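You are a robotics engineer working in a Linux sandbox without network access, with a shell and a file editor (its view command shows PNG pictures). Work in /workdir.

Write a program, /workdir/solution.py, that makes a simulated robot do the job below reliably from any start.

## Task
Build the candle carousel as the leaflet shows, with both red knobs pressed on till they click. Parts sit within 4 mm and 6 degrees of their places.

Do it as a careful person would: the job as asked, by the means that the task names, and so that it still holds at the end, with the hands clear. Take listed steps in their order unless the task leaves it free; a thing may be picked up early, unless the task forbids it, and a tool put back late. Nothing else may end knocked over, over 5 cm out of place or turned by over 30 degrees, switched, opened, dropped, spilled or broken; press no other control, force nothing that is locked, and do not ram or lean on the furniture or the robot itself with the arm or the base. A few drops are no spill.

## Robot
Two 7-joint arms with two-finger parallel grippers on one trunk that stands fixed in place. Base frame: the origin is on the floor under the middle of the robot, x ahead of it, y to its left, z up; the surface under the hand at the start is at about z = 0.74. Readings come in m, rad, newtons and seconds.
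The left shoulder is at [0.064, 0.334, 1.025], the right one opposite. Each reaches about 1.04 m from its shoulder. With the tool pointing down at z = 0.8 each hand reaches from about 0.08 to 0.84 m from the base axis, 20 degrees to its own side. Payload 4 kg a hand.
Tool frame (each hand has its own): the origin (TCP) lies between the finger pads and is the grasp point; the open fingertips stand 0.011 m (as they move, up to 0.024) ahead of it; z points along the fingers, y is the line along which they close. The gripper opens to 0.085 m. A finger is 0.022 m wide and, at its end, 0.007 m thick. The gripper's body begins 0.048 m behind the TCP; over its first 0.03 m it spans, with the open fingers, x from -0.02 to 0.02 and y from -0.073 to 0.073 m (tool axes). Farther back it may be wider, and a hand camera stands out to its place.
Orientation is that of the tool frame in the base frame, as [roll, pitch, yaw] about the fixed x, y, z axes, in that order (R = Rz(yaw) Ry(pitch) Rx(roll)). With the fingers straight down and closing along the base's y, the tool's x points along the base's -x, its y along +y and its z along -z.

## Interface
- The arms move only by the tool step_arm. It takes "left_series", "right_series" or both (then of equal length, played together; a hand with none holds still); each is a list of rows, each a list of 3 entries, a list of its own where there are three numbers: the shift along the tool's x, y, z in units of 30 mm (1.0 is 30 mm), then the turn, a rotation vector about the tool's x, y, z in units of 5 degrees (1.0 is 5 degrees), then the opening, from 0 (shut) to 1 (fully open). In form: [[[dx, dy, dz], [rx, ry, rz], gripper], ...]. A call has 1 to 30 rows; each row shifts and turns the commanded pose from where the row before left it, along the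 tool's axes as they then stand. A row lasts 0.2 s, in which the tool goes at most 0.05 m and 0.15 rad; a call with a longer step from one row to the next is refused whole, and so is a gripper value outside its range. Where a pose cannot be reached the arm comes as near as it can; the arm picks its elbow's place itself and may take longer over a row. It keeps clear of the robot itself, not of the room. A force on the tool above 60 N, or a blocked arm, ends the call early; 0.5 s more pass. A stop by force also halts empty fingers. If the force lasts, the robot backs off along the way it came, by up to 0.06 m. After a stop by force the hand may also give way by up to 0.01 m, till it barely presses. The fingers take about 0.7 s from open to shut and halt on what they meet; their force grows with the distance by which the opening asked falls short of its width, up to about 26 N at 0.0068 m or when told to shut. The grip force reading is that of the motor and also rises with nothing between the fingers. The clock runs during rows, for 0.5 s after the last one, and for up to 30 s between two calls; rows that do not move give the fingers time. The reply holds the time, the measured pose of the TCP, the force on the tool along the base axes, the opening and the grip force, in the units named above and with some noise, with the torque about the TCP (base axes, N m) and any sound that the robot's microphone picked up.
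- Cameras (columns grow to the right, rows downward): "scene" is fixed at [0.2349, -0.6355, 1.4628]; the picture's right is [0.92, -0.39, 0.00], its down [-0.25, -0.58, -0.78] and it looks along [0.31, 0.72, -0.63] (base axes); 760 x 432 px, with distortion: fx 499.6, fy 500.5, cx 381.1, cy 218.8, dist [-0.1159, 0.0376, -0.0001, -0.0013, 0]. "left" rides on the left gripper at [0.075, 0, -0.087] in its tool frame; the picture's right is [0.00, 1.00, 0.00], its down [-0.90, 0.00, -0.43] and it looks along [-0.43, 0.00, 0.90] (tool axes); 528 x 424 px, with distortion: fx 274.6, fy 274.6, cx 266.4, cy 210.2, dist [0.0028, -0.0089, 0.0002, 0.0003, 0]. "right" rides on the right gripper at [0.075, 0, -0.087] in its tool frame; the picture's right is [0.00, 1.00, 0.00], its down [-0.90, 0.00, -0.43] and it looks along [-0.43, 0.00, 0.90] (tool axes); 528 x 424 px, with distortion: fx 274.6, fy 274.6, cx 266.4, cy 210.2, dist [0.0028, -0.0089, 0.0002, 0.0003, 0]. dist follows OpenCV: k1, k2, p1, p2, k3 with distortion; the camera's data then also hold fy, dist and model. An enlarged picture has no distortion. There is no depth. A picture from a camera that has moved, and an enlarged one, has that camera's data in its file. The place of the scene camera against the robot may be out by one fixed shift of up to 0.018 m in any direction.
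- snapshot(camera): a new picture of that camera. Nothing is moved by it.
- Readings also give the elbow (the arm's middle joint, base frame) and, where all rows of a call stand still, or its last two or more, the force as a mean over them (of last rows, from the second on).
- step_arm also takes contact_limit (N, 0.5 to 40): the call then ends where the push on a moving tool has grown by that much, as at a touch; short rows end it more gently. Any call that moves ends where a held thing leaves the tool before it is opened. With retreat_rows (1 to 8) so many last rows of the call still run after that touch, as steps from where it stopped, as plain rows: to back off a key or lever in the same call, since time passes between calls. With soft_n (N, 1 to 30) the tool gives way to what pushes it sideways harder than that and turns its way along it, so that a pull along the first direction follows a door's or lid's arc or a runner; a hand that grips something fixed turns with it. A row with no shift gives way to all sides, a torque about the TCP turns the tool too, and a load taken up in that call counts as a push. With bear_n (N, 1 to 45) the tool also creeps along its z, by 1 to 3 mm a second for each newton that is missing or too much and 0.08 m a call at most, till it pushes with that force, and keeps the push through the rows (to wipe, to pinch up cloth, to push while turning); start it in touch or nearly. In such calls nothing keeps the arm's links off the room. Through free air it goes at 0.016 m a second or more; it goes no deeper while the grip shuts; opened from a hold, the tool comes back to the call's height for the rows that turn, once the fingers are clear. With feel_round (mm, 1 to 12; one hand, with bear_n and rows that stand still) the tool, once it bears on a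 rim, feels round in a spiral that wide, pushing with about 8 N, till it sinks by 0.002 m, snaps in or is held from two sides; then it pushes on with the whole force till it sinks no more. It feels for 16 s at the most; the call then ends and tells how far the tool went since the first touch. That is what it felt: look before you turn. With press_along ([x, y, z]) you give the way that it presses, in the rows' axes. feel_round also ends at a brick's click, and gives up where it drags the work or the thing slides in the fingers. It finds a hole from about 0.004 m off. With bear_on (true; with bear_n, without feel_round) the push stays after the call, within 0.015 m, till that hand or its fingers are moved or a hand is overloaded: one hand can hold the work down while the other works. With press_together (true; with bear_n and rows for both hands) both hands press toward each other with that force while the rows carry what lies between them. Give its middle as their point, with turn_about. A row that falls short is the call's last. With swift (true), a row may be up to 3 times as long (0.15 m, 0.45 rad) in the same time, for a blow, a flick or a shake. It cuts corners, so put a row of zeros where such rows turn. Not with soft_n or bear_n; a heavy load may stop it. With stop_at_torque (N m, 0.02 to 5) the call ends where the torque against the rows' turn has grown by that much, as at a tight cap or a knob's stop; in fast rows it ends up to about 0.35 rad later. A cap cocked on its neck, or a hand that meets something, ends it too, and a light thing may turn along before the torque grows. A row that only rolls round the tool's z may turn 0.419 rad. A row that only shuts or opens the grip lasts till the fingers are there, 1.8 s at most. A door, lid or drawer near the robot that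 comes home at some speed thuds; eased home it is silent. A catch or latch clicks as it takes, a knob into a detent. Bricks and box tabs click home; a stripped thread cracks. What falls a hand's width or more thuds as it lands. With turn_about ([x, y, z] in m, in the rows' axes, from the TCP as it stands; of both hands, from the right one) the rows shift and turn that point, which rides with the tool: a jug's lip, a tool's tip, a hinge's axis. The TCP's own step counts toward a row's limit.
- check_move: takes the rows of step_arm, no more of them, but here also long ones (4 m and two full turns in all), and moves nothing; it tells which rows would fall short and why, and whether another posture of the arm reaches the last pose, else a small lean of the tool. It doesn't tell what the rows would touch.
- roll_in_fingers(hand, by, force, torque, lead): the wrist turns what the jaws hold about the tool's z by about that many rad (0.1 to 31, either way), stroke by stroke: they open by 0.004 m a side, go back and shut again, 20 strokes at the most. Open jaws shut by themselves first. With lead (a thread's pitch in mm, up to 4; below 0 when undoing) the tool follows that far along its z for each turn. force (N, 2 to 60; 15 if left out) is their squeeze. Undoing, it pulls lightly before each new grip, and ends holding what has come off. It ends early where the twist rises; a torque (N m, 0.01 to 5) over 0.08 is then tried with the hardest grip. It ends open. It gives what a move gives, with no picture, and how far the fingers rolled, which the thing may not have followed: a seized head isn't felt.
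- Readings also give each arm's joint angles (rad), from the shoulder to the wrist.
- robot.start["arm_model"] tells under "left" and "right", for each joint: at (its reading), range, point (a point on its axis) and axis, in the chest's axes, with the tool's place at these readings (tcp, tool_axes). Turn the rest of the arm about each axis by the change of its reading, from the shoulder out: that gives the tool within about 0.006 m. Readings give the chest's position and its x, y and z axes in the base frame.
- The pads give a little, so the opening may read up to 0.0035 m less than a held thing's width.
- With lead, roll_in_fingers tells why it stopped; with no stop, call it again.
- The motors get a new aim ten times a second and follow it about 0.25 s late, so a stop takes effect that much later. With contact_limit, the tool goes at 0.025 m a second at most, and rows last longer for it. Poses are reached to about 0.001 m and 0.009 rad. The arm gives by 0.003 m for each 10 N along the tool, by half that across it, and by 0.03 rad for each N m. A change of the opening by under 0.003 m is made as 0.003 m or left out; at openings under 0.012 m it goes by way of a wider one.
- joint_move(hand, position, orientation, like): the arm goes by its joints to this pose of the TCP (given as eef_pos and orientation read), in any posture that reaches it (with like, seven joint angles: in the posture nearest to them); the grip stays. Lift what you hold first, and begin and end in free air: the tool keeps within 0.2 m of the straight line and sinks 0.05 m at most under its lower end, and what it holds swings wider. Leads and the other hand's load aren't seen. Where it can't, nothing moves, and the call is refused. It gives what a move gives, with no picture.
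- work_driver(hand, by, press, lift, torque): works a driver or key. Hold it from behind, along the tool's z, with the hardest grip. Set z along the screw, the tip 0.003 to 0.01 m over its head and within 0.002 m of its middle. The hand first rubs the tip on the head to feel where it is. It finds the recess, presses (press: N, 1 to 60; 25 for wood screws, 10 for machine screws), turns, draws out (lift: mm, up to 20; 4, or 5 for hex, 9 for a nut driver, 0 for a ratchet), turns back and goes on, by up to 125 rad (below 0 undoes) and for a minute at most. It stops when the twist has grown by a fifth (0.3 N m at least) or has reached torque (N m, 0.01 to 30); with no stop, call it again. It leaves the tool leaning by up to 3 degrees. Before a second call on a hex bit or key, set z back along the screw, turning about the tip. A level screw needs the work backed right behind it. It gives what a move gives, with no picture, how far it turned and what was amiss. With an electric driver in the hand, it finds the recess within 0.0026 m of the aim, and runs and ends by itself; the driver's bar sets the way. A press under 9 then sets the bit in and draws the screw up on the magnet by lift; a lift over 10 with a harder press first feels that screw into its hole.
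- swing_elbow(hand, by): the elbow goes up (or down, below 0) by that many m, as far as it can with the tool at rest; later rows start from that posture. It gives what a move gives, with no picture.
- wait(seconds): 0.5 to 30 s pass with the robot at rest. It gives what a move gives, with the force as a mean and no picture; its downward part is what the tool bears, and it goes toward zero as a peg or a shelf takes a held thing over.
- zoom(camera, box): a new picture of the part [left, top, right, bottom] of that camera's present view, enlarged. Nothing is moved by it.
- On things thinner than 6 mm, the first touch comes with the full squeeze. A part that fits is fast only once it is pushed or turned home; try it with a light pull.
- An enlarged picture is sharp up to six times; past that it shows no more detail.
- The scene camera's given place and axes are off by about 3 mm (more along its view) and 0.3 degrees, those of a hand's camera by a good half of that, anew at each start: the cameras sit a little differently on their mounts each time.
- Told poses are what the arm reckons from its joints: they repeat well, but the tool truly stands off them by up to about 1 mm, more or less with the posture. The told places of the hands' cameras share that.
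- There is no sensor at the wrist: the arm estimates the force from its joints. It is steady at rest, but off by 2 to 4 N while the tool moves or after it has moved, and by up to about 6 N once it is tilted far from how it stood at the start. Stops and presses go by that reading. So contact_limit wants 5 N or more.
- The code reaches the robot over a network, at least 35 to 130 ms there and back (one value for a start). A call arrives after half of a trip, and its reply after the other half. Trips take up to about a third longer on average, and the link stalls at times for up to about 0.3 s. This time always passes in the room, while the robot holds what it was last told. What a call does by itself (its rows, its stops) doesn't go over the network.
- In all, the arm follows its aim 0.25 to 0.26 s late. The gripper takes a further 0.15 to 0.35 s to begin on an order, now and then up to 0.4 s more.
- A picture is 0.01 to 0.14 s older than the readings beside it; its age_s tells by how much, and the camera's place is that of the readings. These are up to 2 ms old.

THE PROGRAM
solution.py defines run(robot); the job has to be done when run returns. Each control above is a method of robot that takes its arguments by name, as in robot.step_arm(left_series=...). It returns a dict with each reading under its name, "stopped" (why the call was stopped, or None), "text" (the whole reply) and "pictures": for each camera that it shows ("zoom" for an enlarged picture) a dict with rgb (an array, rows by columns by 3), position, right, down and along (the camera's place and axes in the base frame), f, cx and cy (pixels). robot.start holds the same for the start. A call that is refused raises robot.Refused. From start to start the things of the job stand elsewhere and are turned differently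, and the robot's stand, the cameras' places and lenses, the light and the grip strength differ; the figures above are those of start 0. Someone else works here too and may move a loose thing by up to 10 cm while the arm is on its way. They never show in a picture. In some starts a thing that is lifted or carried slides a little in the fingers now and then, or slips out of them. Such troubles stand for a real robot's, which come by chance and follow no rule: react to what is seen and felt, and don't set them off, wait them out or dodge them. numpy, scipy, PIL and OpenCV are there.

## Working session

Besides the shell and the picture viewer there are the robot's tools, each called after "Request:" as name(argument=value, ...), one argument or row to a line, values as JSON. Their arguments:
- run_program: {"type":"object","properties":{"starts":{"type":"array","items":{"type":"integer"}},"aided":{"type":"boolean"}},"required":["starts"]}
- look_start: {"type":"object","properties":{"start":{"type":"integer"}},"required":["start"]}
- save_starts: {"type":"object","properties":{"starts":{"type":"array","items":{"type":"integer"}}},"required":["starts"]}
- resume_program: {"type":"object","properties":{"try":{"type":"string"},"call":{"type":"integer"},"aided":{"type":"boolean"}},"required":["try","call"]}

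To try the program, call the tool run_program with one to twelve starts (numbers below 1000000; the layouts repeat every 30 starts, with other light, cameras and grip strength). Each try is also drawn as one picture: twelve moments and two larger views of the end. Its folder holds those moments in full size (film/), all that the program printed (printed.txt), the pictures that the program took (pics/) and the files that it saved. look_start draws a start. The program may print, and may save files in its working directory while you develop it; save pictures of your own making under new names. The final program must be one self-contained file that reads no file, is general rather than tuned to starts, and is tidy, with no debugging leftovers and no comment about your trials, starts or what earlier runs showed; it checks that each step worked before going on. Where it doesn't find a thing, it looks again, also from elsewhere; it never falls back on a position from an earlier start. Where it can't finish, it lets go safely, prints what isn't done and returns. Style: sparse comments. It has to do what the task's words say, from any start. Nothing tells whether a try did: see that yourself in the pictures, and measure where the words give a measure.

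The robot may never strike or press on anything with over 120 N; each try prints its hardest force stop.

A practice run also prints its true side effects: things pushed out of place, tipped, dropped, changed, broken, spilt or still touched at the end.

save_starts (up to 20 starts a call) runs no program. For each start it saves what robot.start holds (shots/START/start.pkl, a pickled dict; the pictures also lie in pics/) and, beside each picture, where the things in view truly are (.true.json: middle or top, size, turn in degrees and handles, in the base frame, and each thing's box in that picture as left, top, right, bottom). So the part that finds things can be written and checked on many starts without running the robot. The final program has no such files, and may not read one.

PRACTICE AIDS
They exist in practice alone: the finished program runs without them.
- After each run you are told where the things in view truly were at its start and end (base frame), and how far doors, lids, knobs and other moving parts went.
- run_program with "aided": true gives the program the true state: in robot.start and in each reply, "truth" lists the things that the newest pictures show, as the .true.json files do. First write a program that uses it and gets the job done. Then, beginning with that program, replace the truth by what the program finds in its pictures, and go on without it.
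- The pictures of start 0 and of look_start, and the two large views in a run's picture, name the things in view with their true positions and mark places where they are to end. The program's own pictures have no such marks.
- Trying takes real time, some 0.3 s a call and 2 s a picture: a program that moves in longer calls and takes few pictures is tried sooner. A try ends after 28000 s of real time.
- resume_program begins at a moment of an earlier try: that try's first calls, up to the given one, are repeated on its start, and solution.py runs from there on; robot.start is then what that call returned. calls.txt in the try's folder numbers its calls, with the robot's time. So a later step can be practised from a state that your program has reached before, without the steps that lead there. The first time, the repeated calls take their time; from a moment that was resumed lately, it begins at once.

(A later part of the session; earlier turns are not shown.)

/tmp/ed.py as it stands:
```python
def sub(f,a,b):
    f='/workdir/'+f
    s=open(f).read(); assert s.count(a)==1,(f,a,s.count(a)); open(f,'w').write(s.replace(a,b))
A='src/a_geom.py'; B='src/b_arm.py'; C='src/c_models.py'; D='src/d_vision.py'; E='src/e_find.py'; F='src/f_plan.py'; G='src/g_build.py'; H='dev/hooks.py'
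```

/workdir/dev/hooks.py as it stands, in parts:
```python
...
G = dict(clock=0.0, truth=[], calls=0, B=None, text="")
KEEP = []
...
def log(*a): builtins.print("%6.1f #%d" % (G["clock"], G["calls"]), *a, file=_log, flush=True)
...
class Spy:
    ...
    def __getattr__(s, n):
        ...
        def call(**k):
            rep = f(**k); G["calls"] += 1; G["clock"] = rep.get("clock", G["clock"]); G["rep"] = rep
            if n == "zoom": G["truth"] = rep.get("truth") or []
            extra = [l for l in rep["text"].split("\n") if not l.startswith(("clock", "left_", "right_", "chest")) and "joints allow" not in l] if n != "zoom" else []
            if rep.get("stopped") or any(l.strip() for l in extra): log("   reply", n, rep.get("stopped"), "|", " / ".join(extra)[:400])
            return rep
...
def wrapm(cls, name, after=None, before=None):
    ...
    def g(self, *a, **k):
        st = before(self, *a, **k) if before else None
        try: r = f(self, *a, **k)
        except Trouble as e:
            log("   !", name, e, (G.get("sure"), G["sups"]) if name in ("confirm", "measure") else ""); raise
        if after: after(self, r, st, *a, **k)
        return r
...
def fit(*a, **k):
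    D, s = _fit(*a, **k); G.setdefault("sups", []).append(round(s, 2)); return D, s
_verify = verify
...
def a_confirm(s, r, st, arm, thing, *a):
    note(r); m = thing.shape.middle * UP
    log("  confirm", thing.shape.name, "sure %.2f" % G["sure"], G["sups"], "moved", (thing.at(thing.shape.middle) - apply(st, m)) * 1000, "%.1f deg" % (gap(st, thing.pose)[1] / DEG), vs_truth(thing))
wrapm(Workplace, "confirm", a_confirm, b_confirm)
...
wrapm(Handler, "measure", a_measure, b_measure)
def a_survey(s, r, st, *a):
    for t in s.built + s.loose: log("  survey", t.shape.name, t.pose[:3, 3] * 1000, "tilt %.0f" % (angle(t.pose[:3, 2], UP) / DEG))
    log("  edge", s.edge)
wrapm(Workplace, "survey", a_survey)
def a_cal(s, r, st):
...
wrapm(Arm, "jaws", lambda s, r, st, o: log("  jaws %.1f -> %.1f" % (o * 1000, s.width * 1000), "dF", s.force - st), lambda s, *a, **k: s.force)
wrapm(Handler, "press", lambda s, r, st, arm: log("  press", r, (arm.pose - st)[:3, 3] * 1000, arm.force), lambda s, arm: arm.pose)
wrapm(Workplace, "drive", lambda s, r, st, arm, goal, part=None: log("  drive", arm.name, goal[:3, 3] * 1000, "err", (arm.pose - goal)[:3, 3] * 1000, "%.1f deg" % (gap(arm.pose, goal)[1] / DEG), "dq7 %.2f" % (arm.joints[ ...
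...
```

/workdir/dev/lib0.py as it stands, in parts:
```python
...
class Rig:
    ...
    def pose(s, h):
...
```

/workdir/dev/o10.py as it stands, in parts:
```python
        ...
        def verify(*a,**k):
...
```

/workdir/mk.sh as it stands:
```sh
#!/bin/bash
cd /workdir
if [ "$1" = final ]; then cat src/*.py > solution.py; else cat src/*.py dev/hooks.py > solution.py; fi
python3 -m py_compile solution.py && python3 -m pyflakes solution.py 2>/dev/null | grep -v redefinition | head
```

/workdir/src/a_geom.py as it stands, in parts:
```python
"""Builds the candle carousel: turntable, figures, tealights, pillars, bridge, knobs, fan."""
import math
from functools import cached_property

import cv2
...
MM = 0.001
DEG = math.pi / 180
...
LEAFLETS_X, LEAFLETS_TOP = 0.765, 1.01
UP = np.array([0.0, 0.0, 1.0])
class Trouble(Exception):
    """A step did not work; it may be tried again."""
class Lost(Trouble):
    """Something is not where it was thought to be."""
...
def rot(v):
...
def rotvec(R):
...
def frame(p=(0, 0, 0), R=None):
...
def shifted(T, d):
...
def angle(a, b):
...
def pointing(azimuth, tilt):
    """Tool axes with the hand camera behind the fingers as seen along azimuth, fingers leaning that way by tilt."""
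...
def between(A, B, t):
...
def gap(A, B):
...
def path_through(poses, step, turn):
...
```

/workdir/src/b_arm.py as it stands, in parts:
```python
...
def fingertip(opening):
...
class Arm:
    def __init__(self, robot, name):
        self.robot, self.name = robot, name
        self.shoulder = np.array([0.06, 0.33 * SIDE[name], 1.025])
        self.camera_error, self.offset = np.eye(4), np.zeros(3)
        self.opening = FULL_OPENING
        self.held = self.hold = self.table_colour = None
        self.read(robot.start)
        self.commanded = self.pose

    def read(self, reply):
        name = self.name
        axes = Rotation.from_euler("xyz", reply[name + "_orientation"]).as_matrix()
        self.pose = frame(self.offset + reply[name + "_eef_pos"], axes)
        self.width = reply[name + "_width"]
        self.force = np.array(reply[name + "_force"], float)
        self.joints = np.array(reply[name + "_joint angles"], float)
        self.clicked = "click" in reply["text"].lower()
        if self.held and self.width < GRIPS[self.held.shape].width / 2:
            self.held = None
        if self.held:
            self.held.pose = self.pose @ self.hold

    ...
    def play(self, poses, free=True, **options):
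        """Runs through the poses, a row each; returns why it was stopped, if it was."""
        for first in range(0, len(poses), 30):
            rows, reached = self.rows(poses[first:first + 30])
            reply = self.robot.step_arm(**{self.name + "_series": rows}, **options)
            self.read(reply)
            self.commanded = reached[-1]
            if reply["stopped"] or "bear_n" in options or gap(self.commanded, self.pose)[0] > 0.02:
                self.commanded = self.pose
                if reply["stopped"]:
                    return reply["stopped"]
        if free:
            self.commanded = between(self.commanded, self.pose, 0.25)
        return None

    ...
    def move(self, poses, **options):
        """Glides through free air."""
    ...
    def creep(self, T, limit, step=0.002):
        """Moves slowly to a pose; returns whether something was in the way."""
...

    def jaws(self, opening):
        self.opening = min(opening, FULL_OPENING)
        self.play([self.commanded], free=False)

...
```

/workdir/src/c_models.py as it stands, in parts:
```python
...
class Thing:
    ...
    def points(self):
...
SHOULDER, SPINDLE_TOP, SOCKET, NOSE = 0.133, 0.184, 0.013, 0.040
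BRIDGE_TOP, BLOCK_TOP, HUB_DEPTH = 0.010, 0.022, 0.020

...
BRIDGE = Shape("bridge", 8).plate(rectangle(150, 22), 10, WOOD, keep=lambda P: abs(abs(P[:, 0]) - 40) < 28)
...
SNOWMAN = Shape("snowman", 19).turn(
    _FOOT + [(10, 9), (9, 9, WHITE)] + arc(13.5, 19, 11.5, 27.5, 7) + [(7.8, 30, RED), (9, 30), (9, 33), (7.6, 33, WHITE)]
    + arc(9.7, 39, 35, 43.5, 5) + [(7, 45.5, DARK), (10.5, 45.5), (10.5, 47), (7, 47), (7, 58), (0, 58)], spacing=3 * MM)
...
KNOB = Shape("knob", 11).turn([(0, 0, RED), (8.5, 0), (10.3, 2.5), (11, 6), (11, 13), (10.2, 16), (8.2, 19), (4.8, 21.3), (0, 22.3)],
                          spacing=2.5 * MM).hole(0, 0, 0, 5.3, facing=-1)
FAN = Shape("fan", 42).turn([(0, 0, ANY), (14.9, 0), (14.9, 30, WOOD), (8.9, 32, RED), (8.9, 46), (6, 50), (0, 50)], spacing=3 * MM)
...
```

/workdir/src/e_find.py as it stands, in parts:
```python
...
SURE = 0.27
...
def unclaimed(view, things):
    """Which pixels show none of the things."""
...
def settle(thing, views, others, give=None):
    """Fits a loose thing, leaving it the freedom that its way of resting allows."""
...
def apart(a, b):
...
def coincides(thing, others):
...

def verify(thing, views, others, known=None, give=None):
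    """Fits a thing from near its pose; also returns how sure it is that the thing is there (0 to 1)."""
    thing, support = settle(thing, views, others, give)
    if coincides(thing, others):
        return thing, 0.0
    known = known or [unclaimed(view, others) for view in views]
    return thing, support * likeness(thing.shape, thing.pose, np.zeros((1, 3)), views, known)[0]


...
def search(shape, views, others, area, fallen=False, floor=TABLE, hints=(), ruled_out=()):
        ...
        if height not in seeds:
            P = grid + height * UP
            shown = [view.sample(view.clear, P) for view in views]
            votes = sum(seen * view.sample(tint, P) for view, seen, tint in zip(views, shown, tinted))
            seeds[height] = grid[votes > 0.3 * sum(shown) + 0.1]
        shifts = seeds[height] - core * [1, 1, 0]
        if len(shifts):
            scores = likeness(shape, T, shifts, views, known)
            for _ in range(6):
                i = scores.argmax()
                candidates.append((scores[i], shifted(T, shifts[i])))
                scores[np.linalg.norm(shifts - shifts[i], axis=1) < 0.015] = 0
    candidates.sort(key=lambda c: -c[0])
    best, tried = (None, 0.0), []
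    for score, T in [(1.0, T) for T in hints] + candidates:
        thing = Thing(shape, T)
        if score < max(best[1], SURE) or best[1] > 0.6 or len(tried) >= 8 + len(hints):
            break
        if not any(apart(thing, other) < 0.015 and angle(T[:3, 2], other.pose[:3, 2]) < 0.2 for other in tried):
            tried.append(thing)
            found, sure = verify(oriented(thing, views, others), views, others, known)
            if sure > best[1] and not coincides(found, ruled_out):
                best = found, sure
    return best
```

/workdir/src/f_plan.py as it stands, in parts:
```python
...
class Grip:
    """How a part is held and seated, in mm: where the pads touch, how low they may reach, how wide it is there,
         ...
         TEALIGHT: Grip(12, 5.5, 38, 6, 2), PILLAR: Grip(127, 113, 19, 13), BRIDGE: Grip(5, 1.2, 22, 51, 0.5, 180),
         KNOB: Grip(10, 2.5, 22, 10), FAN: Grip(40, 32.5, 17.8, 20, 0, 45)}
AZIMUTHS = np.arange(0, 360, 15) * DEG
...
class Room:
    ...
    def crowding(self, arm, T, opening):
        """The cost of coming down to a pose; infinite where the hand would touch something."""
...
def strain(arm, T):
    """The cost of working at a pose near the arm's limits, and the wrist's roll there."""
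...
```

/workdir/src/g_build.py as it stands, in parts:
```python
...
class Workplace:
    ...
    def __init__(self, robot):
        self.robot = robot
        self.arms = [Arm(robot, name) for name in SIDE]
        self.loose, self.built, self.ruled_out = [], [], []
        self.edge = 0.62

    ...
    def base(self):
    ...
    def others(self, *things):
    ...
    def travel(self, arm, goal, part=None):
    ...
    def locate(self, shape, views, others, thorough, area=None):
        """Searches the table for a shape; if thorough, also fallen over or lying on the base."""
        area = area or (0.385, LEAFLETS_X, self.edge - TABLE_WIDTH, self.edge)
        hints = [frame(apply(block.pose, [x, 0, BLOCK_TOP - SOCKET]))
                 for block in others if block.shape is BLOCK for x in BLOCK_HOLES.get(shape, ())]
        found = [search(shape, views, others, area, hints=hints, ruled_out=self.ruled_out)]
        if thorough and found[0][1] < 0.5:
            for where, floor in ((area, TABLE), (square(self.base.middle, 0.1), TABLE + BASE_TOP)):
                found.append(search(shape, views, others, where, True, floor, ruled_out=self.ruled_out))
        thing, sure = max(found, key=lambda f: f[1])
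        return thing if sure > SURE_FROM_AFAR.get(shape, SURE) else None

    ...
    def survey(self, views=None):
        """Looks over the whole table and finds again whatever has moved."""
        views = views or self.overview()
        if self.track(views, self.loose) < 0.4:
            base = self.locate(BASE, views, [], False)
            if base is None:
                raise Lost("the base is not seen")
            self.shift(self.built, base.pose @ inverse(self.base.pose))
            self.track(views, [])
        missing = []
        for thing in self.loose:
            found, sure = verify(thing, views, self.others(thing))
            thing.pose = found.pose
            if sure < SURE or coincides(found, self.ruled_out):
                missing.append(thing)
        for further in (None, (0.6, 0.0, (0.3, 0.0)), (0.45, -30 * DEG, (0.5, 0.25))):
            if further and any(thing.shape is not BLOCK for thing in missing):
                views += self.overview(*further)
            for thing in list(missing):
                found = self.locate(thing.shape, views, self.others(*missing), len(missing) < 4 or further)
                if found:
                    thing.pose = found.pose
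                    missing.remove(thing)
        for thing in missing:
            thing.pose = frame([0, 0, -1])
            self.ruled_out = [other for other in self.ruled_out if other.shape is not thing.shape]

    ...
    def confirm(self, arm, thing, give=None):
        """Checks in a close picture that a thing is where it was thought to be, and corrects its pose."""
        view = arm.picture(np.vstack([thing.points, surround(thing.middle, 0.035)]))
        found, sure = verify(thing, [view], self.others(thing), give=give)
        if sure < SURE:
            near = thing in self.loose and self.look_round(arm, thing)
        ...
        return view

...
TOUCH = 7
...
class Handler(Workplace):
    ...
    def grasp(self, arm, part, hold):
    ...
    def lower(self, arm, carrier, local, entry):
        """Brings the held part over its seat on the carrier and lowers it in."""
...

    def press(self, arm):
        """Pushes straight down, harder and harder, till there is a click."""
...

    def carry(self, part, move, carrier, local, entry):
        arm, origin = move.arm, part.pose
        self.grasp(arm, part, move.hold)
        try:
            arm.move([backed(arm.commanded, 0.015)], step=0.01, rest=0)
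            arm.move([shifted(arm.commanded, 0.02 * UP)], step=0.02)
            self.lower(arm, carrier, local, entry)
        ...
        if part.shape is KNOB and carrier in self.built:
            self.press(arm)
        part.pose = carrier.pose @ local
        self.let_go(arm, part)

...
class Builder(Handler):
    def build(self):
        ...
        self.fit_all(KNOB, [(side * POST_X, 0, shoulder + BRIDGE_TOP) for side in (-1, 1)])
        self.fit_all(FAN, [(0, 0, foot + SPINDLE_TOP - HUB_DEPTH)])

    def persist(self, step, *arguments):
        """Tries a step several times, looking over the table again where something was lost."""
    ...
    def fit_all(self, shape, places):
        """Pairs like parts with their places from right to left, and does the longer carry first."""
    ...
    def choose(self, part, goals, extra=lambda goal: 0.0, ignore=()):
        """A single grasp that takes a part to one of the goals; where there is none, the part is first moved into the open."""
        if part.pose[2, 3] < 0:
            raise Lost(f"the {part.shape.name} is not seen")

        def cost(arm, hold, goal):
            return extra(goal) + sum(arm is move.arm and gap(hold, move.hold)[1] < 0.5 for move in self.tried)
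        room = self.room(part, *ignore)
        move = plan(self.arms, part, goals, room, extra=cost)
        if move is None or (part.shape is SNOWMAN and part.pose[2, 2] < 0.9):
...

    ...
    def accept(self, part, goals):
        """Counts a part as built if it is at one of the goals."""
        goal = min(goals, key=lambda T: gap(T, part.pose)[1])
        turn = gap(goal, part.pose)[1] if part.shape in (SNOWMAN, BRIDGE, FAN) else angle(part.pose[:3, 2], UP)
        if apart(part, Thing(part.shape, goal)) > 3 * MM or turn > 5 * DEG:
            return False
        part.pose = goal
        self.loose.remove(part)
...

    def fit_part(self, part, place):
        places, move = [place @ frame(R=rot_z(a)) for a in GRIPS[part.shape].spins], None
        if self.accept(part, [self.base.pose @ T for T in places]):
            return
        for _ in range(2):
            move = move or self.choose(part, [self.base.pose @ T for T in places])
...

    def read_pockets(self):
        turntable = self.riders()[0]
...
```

```bash
cd /workdir && PYTHONPATH=/tmp python3 - <<'E'
from ed import *
sub(G,"area = area or (0.385, LEAFLETS_X","area = area or (0.402, LEAFLETS_X")
sub(E,"            for _ in range(6):\n","            for _ in range(10):\n")
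sub(E,"len(tried) >= 8 + len(hints)","len(tried) >= 10 + len(hints)")
sub(C,"HUB_DEPTH = 0.010, 0.022, 0.020","HUB_DEPTH = 0.010, 0.022, 0.017")
sub(F,"FAN: Grip(40, 32.5, 17.8, 20, 0, 45)","FAN: Grip(40, 32.5, 17.8, 17, 0, 45)")
# sounds
sub(B,'''        self.clicked = "click" in reply["text"].lower()
''','''        for sound in re.findall(r"snap|click|pop", " ".join(re.findall(r"heard:.*", reply["text"]))):
            self.clicked = sound != "pop"
''')
sub(A,"import math\n","import math\nimport re\n")
sub(B,'''        self.held = self.hold = self.table_colour = None
''','''        self.held = self.hold = self.table_colour = None
        self.clicked = False
''')
sub(B,'''            if reply["stopped"] or "bear_n" in options or gap(self.commanded, self.pose)[0] > 0.02:''',
'''            if reply["stopped"] or (free and gap(self.commanded, self.pose)[0] > 0.02):''')
s=open(G).read()
a=s.index('    def press(self'); b=s.index('    def carry(')
s=s[:a]+s[b:]
open(G,'w').write(s)
sub(B,'''    def jaws(self''','''    def press(self, most=42, travel=4 * MM):
        """Pushes straight down, harder and harder, till there is a click or the hand has sunk by travel."""
        start, aim, unloaded = self.pose, self.commanded, self.force[2]
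        for _ in range(24):
            drift = (self.pose - start)[:3, 3]
            if self.clicked or self.force[2] - unloaded > most or drift[2] < -travel:
                break
            T = shifted(self.commanded, -0.6 * drift * [1, 1, 0] - 2 * MM * UP)
            T[:3, :3] = rot(0.6 * rotvec(start[:3, :3] @ self.pose[:3, :3].T)) @ T[:3, :3]
            if self.play([between(self.commanded, T, 0.5), T], free=False):
                break
        self.play(path_through([self.commanded, shifted(aim, (self.pose - start)[2, 3] * UP)], 3 * MM, 1), free=False)

    def jaws(self''')
sub(G,'''        self.grasp(arm, part, move.hold)
        try:
            arm.move([backed''','''        self.grasp(arm, part, move.hold)
        arm.clicked = False
        try:
            arm.move([backed''')
sub(G,'''            self.press(arm)
        part.pose''','''            arm.press()
            self.fast += [part] * arm.clicked
        part.pose''')
sub(G,"self.loose, self.built, self.ruled_out = [], [], []","self.loose, self.built, self.fast, self.ruled_out = [], [], [], []")
sub(G,'''        found, sure = verify(thing, [view], self.others(thing), give=give)
        if sure < SURE:''','''        found, support = settle(thing, [view], self.others(thing), give)
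        if support < 0.6 or coincides(found, self.others(thing)):''')
sub(G,'''            found, sure = verify(thing, views, self.others(thing))
            thing.pose = found.pose
            if sure < SURE or coincides(found, self.ruled_out):
                missing.append(thing)''','''            found, support = settle(thing, views, self.others(thing))
            if support > 0.65 and not coincides(found, self.ruled_out + self.others(thing)):
                thing.pose = found.pose
            else:
                missing.append(thing)''')
sub(E,"def verify(thing, views, others, known=None, give=None):","def verify(thing, views, others, known):")
sub(E,"thing, support = settle(thing, views, others, give)\n    if coincides","thing, support = settle(thing, views, others)\n    if coincides")
sub(E,"    known = known or [unclaimed(view, others) for view in views]\n","")
sub(G,'''        self.fit_all(FAN,''','''        for knob in [thing for thing in self.built if thing.shape is KNOB]:
            self.persist(self.push_home, knob)
        self.fit_all(FAN,''')
sub(G,'''        if part.pose[2, 3] < 0:
            raise Lost(f"the {part.shape.name} is not seen")

        def cost''','''        def cost''')
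sub(G,'''        if self.accept(part, [self.base.pose @ T for T in places]):
            return
''','''        if self.accept(part, [self.base.pose @ T for T in places]):
            return
''')
sub(G,'''        goal = min(goals, key=lambda T: gap(T, part.pose)[1])
        turn = gap(goal, part.pose)[1] if part.shape in (SNOWMAN, BRIDGE, FAN) else angle(part.pose[:3, 2], UP)
        if apart(part, Thing(part.shape, goal)) > 3 * MM or turn > 5 * DEG:
            return False
''','''        if part.pose[2, 3] < 0:
            raise Lost(f"the {part.shape.name} is not seen")
        goal = min(goals, key=lambda T: gap(T, part.pose)[1])
        turn = gap(goal, part.pose)[1] if part.shape in (SNOWMAN, BRIDGE, FAN) else angle(part.pose[:3, 2], UP)
        if part not in self.fast and (apart(part, Thing(part.shape, goal)) > 3 * MM or turn > 5 * DEG):
            return False
''')
sub(G,'''    def read_pockets(self):''','''    def push_home(self, knob):
        """Presses a knob that has not clicked yet with the tips of the shut fingers."""
        if knob in self.fast:
            return
        top, room = knob.points[:, 2].max() + fingertip(0), self.room(knob)
        poses = [frame([*knob.pose[:2, 3], top], pointing(azimuth, 0)) for azimuth in AZIMUTHS]
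        cost, arm, T = min(((strain(arm, T)[0] + room.crowding(arm, T, 0), arm, T) for arm in self.arms for T in poses),
                           key=lambda option: option[0])
        if cost == math.inf:
            raise Trouble("a knob is out of reach")
        arm.opening, arm.clicked = 0.0, False
        self.travel(arm, shifted(T, 0.025 * UP))
        arm.move([shifted(T, 4 * MM * UP)])
        arm.creep(T, TOUCH)
        arm.press()
        arm.move([shifted(T, 0.025 * UP)])
        if not arm.clicked:
            raise Trouble("a knob has not clicked")
        self.fast.append(knob)

    def read_pockets(self):''')
s=open(H).read()
s=s.replace('G.setdefault("sups", []).append(round(s, 2))','G.setdefault("sups", []).append(round(float(s), 2))')
s=s.replace('''not l.startswith(("clock", "left_", "right_", "chest"))''','''not l.startswith(("clock", "left_", "right_", "chest", "stops so far", "stopped in"))''')
s=s.replace('''log("   reply", n, rep.get("stopped"), "|"''','''log("   reply", n, (rep.get("stopped") or "")[:75], "|"''')
s=s.replace('''"sure %.2f" % G["sure"], G["sups"]''','''G["sups"][-1]''').replace('''(G.get("sure"), G["sups"])''','''G["sups"][:8]''')
s=s.replace('''wrapm(Handler, "press", lambda s, r, st, arm: log("  press", r, (arm.pose - st)[:3, 3] * 1000, arm.force), lambda s, arm: arm.pose)''',
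'''wrapm(Arm, "press", lambda s, r, st: log("  press", s.clicked, (s.pose - st)[:3, 3] * 1000, s.force, "trace", G.pop("trace")), lambda s: (G.update(trace=[], t0=s.pose), s.pose)[1])
wrapm(Arm, "read", lambda s, r, st, rep: G["trace"].append("%s %.0fN" % ((s.pose - G["t0"])[:3, 3] * 1000, s.force[2])) if "trace" in G else None)''')
s=s.replace('''def a_survey(s, r, st, *a):
    for t in s.built + s.loose: log("  survey", t.shape.name, t.pose[:3, 3] * 1000, "tilt %.0f" % (angle(t.pose[:3, 2], UP) / DEG))
    log("  edge", s.edge)
wrapm(Workplace, "survey", a_survey)''','''def a_survey(s, r, st, *a):
    for t in s.built + s.loose: log("  survey", t.shape.name, t.pose[:3, 3] * 1000, "tilt %.0f" % (angle(t.pose[:3, 2], UP) / DEG))
    log("  SURVEY changed:", [(t.shape.name, "MISSING" if t.pose[2, 3] < 0 else "%s %.0f" % (t.pose[:3, 3] * 1000, angle(t.pose[:3, 2], UP) / DEG)) for t in s.built + s.loose if t.pose[2, 3] < 0 or (st[t][2, 3] > 0 and gap(st[t], t.pose)[0] > 0.004)], "views", len(KEEP))
wrapm(Workplace, "survey", a_survey, lambda s, *a: {t: t.pose for t in s.built + s.loose})''')
open(H,'w').write(s)
E
./mk.sh; cd dev; OMP_NUM_THREADS=1 python3 o10.py 7 011_start4:9,10,13,14,19,20,23,24
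```

```text
_start7 0.61 base 0.77/0.00 0 | fan 0.73/0.00 1 | bloc 0.65/0.00 1 | turn 0.72/0.09 1 | pill 0.39/0.10 1 | pill 0.37/0.10 1 | brid 0.81/0.00 1 | teal 0.73/0.00 1 | teal 0.54/0.27 1 | snow 0.50/0.00 0 | tree 0.69/0.00 1 | knob 0.82/0.00 1 | knob 0.79/0.00 0 20.8
011_start4: 0.76 base 0.79/0.00 2 | fan 0.64/0.00 2 | bloc 0.69/0.00 2 | turn 0.75/0.10 2 | pill 0.52/0.01 2 | pill 0.44/0.01 2 | brid 0.80/0.00 2 | teal 0.64/0.00 2 | teal 0.79/0.00 2 | snow 0.55/0.00 2 | tree 0.62/0.00 2 | knob 0.73/0.00 2 | knob 0.76/0.00 2 17.2
```

```bash
cd /workdir && PYTHONPATH=/tmp python3 - <<'E'
from ed import *
sub(G,'''        if part.pose[2, 3] < 0:
            raise Lost(f"the {part.shape.name} is not seen")
        goal = min(goals, key=lambda T: gap(T, part.pose)[1])
        turn = gap(goal, part.pose)[1] if part.shape in (SNOWMAN, BRIDGE, FAN) else angle(part.pose[:3, 2], UP)
        if part not in self.fast and (apart(part, Thing(part.shape, goal)) > 3 * MM or turn > 5 * DEG):
            return False
''','''        goal = min(goals, key=lambda T: gap(T, part.pose)[1])
        if part not in self.fast:
            if part.pose[2, 3] < 0:
                raise Lost(f"the {part.shape.name} is not seen")
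            turn = gap(goal, part.pose)[1] if part.shape in (SNOWMAN, BRIDGE, FAN) else angle(part.pose[:3, 2], UP)
            if apart(part, Thing(part.shape, goal)) > 3 * MM or turn > 5 * DEG:
                return False
''')
E
./mk.sh
```

```text
(no output)
```

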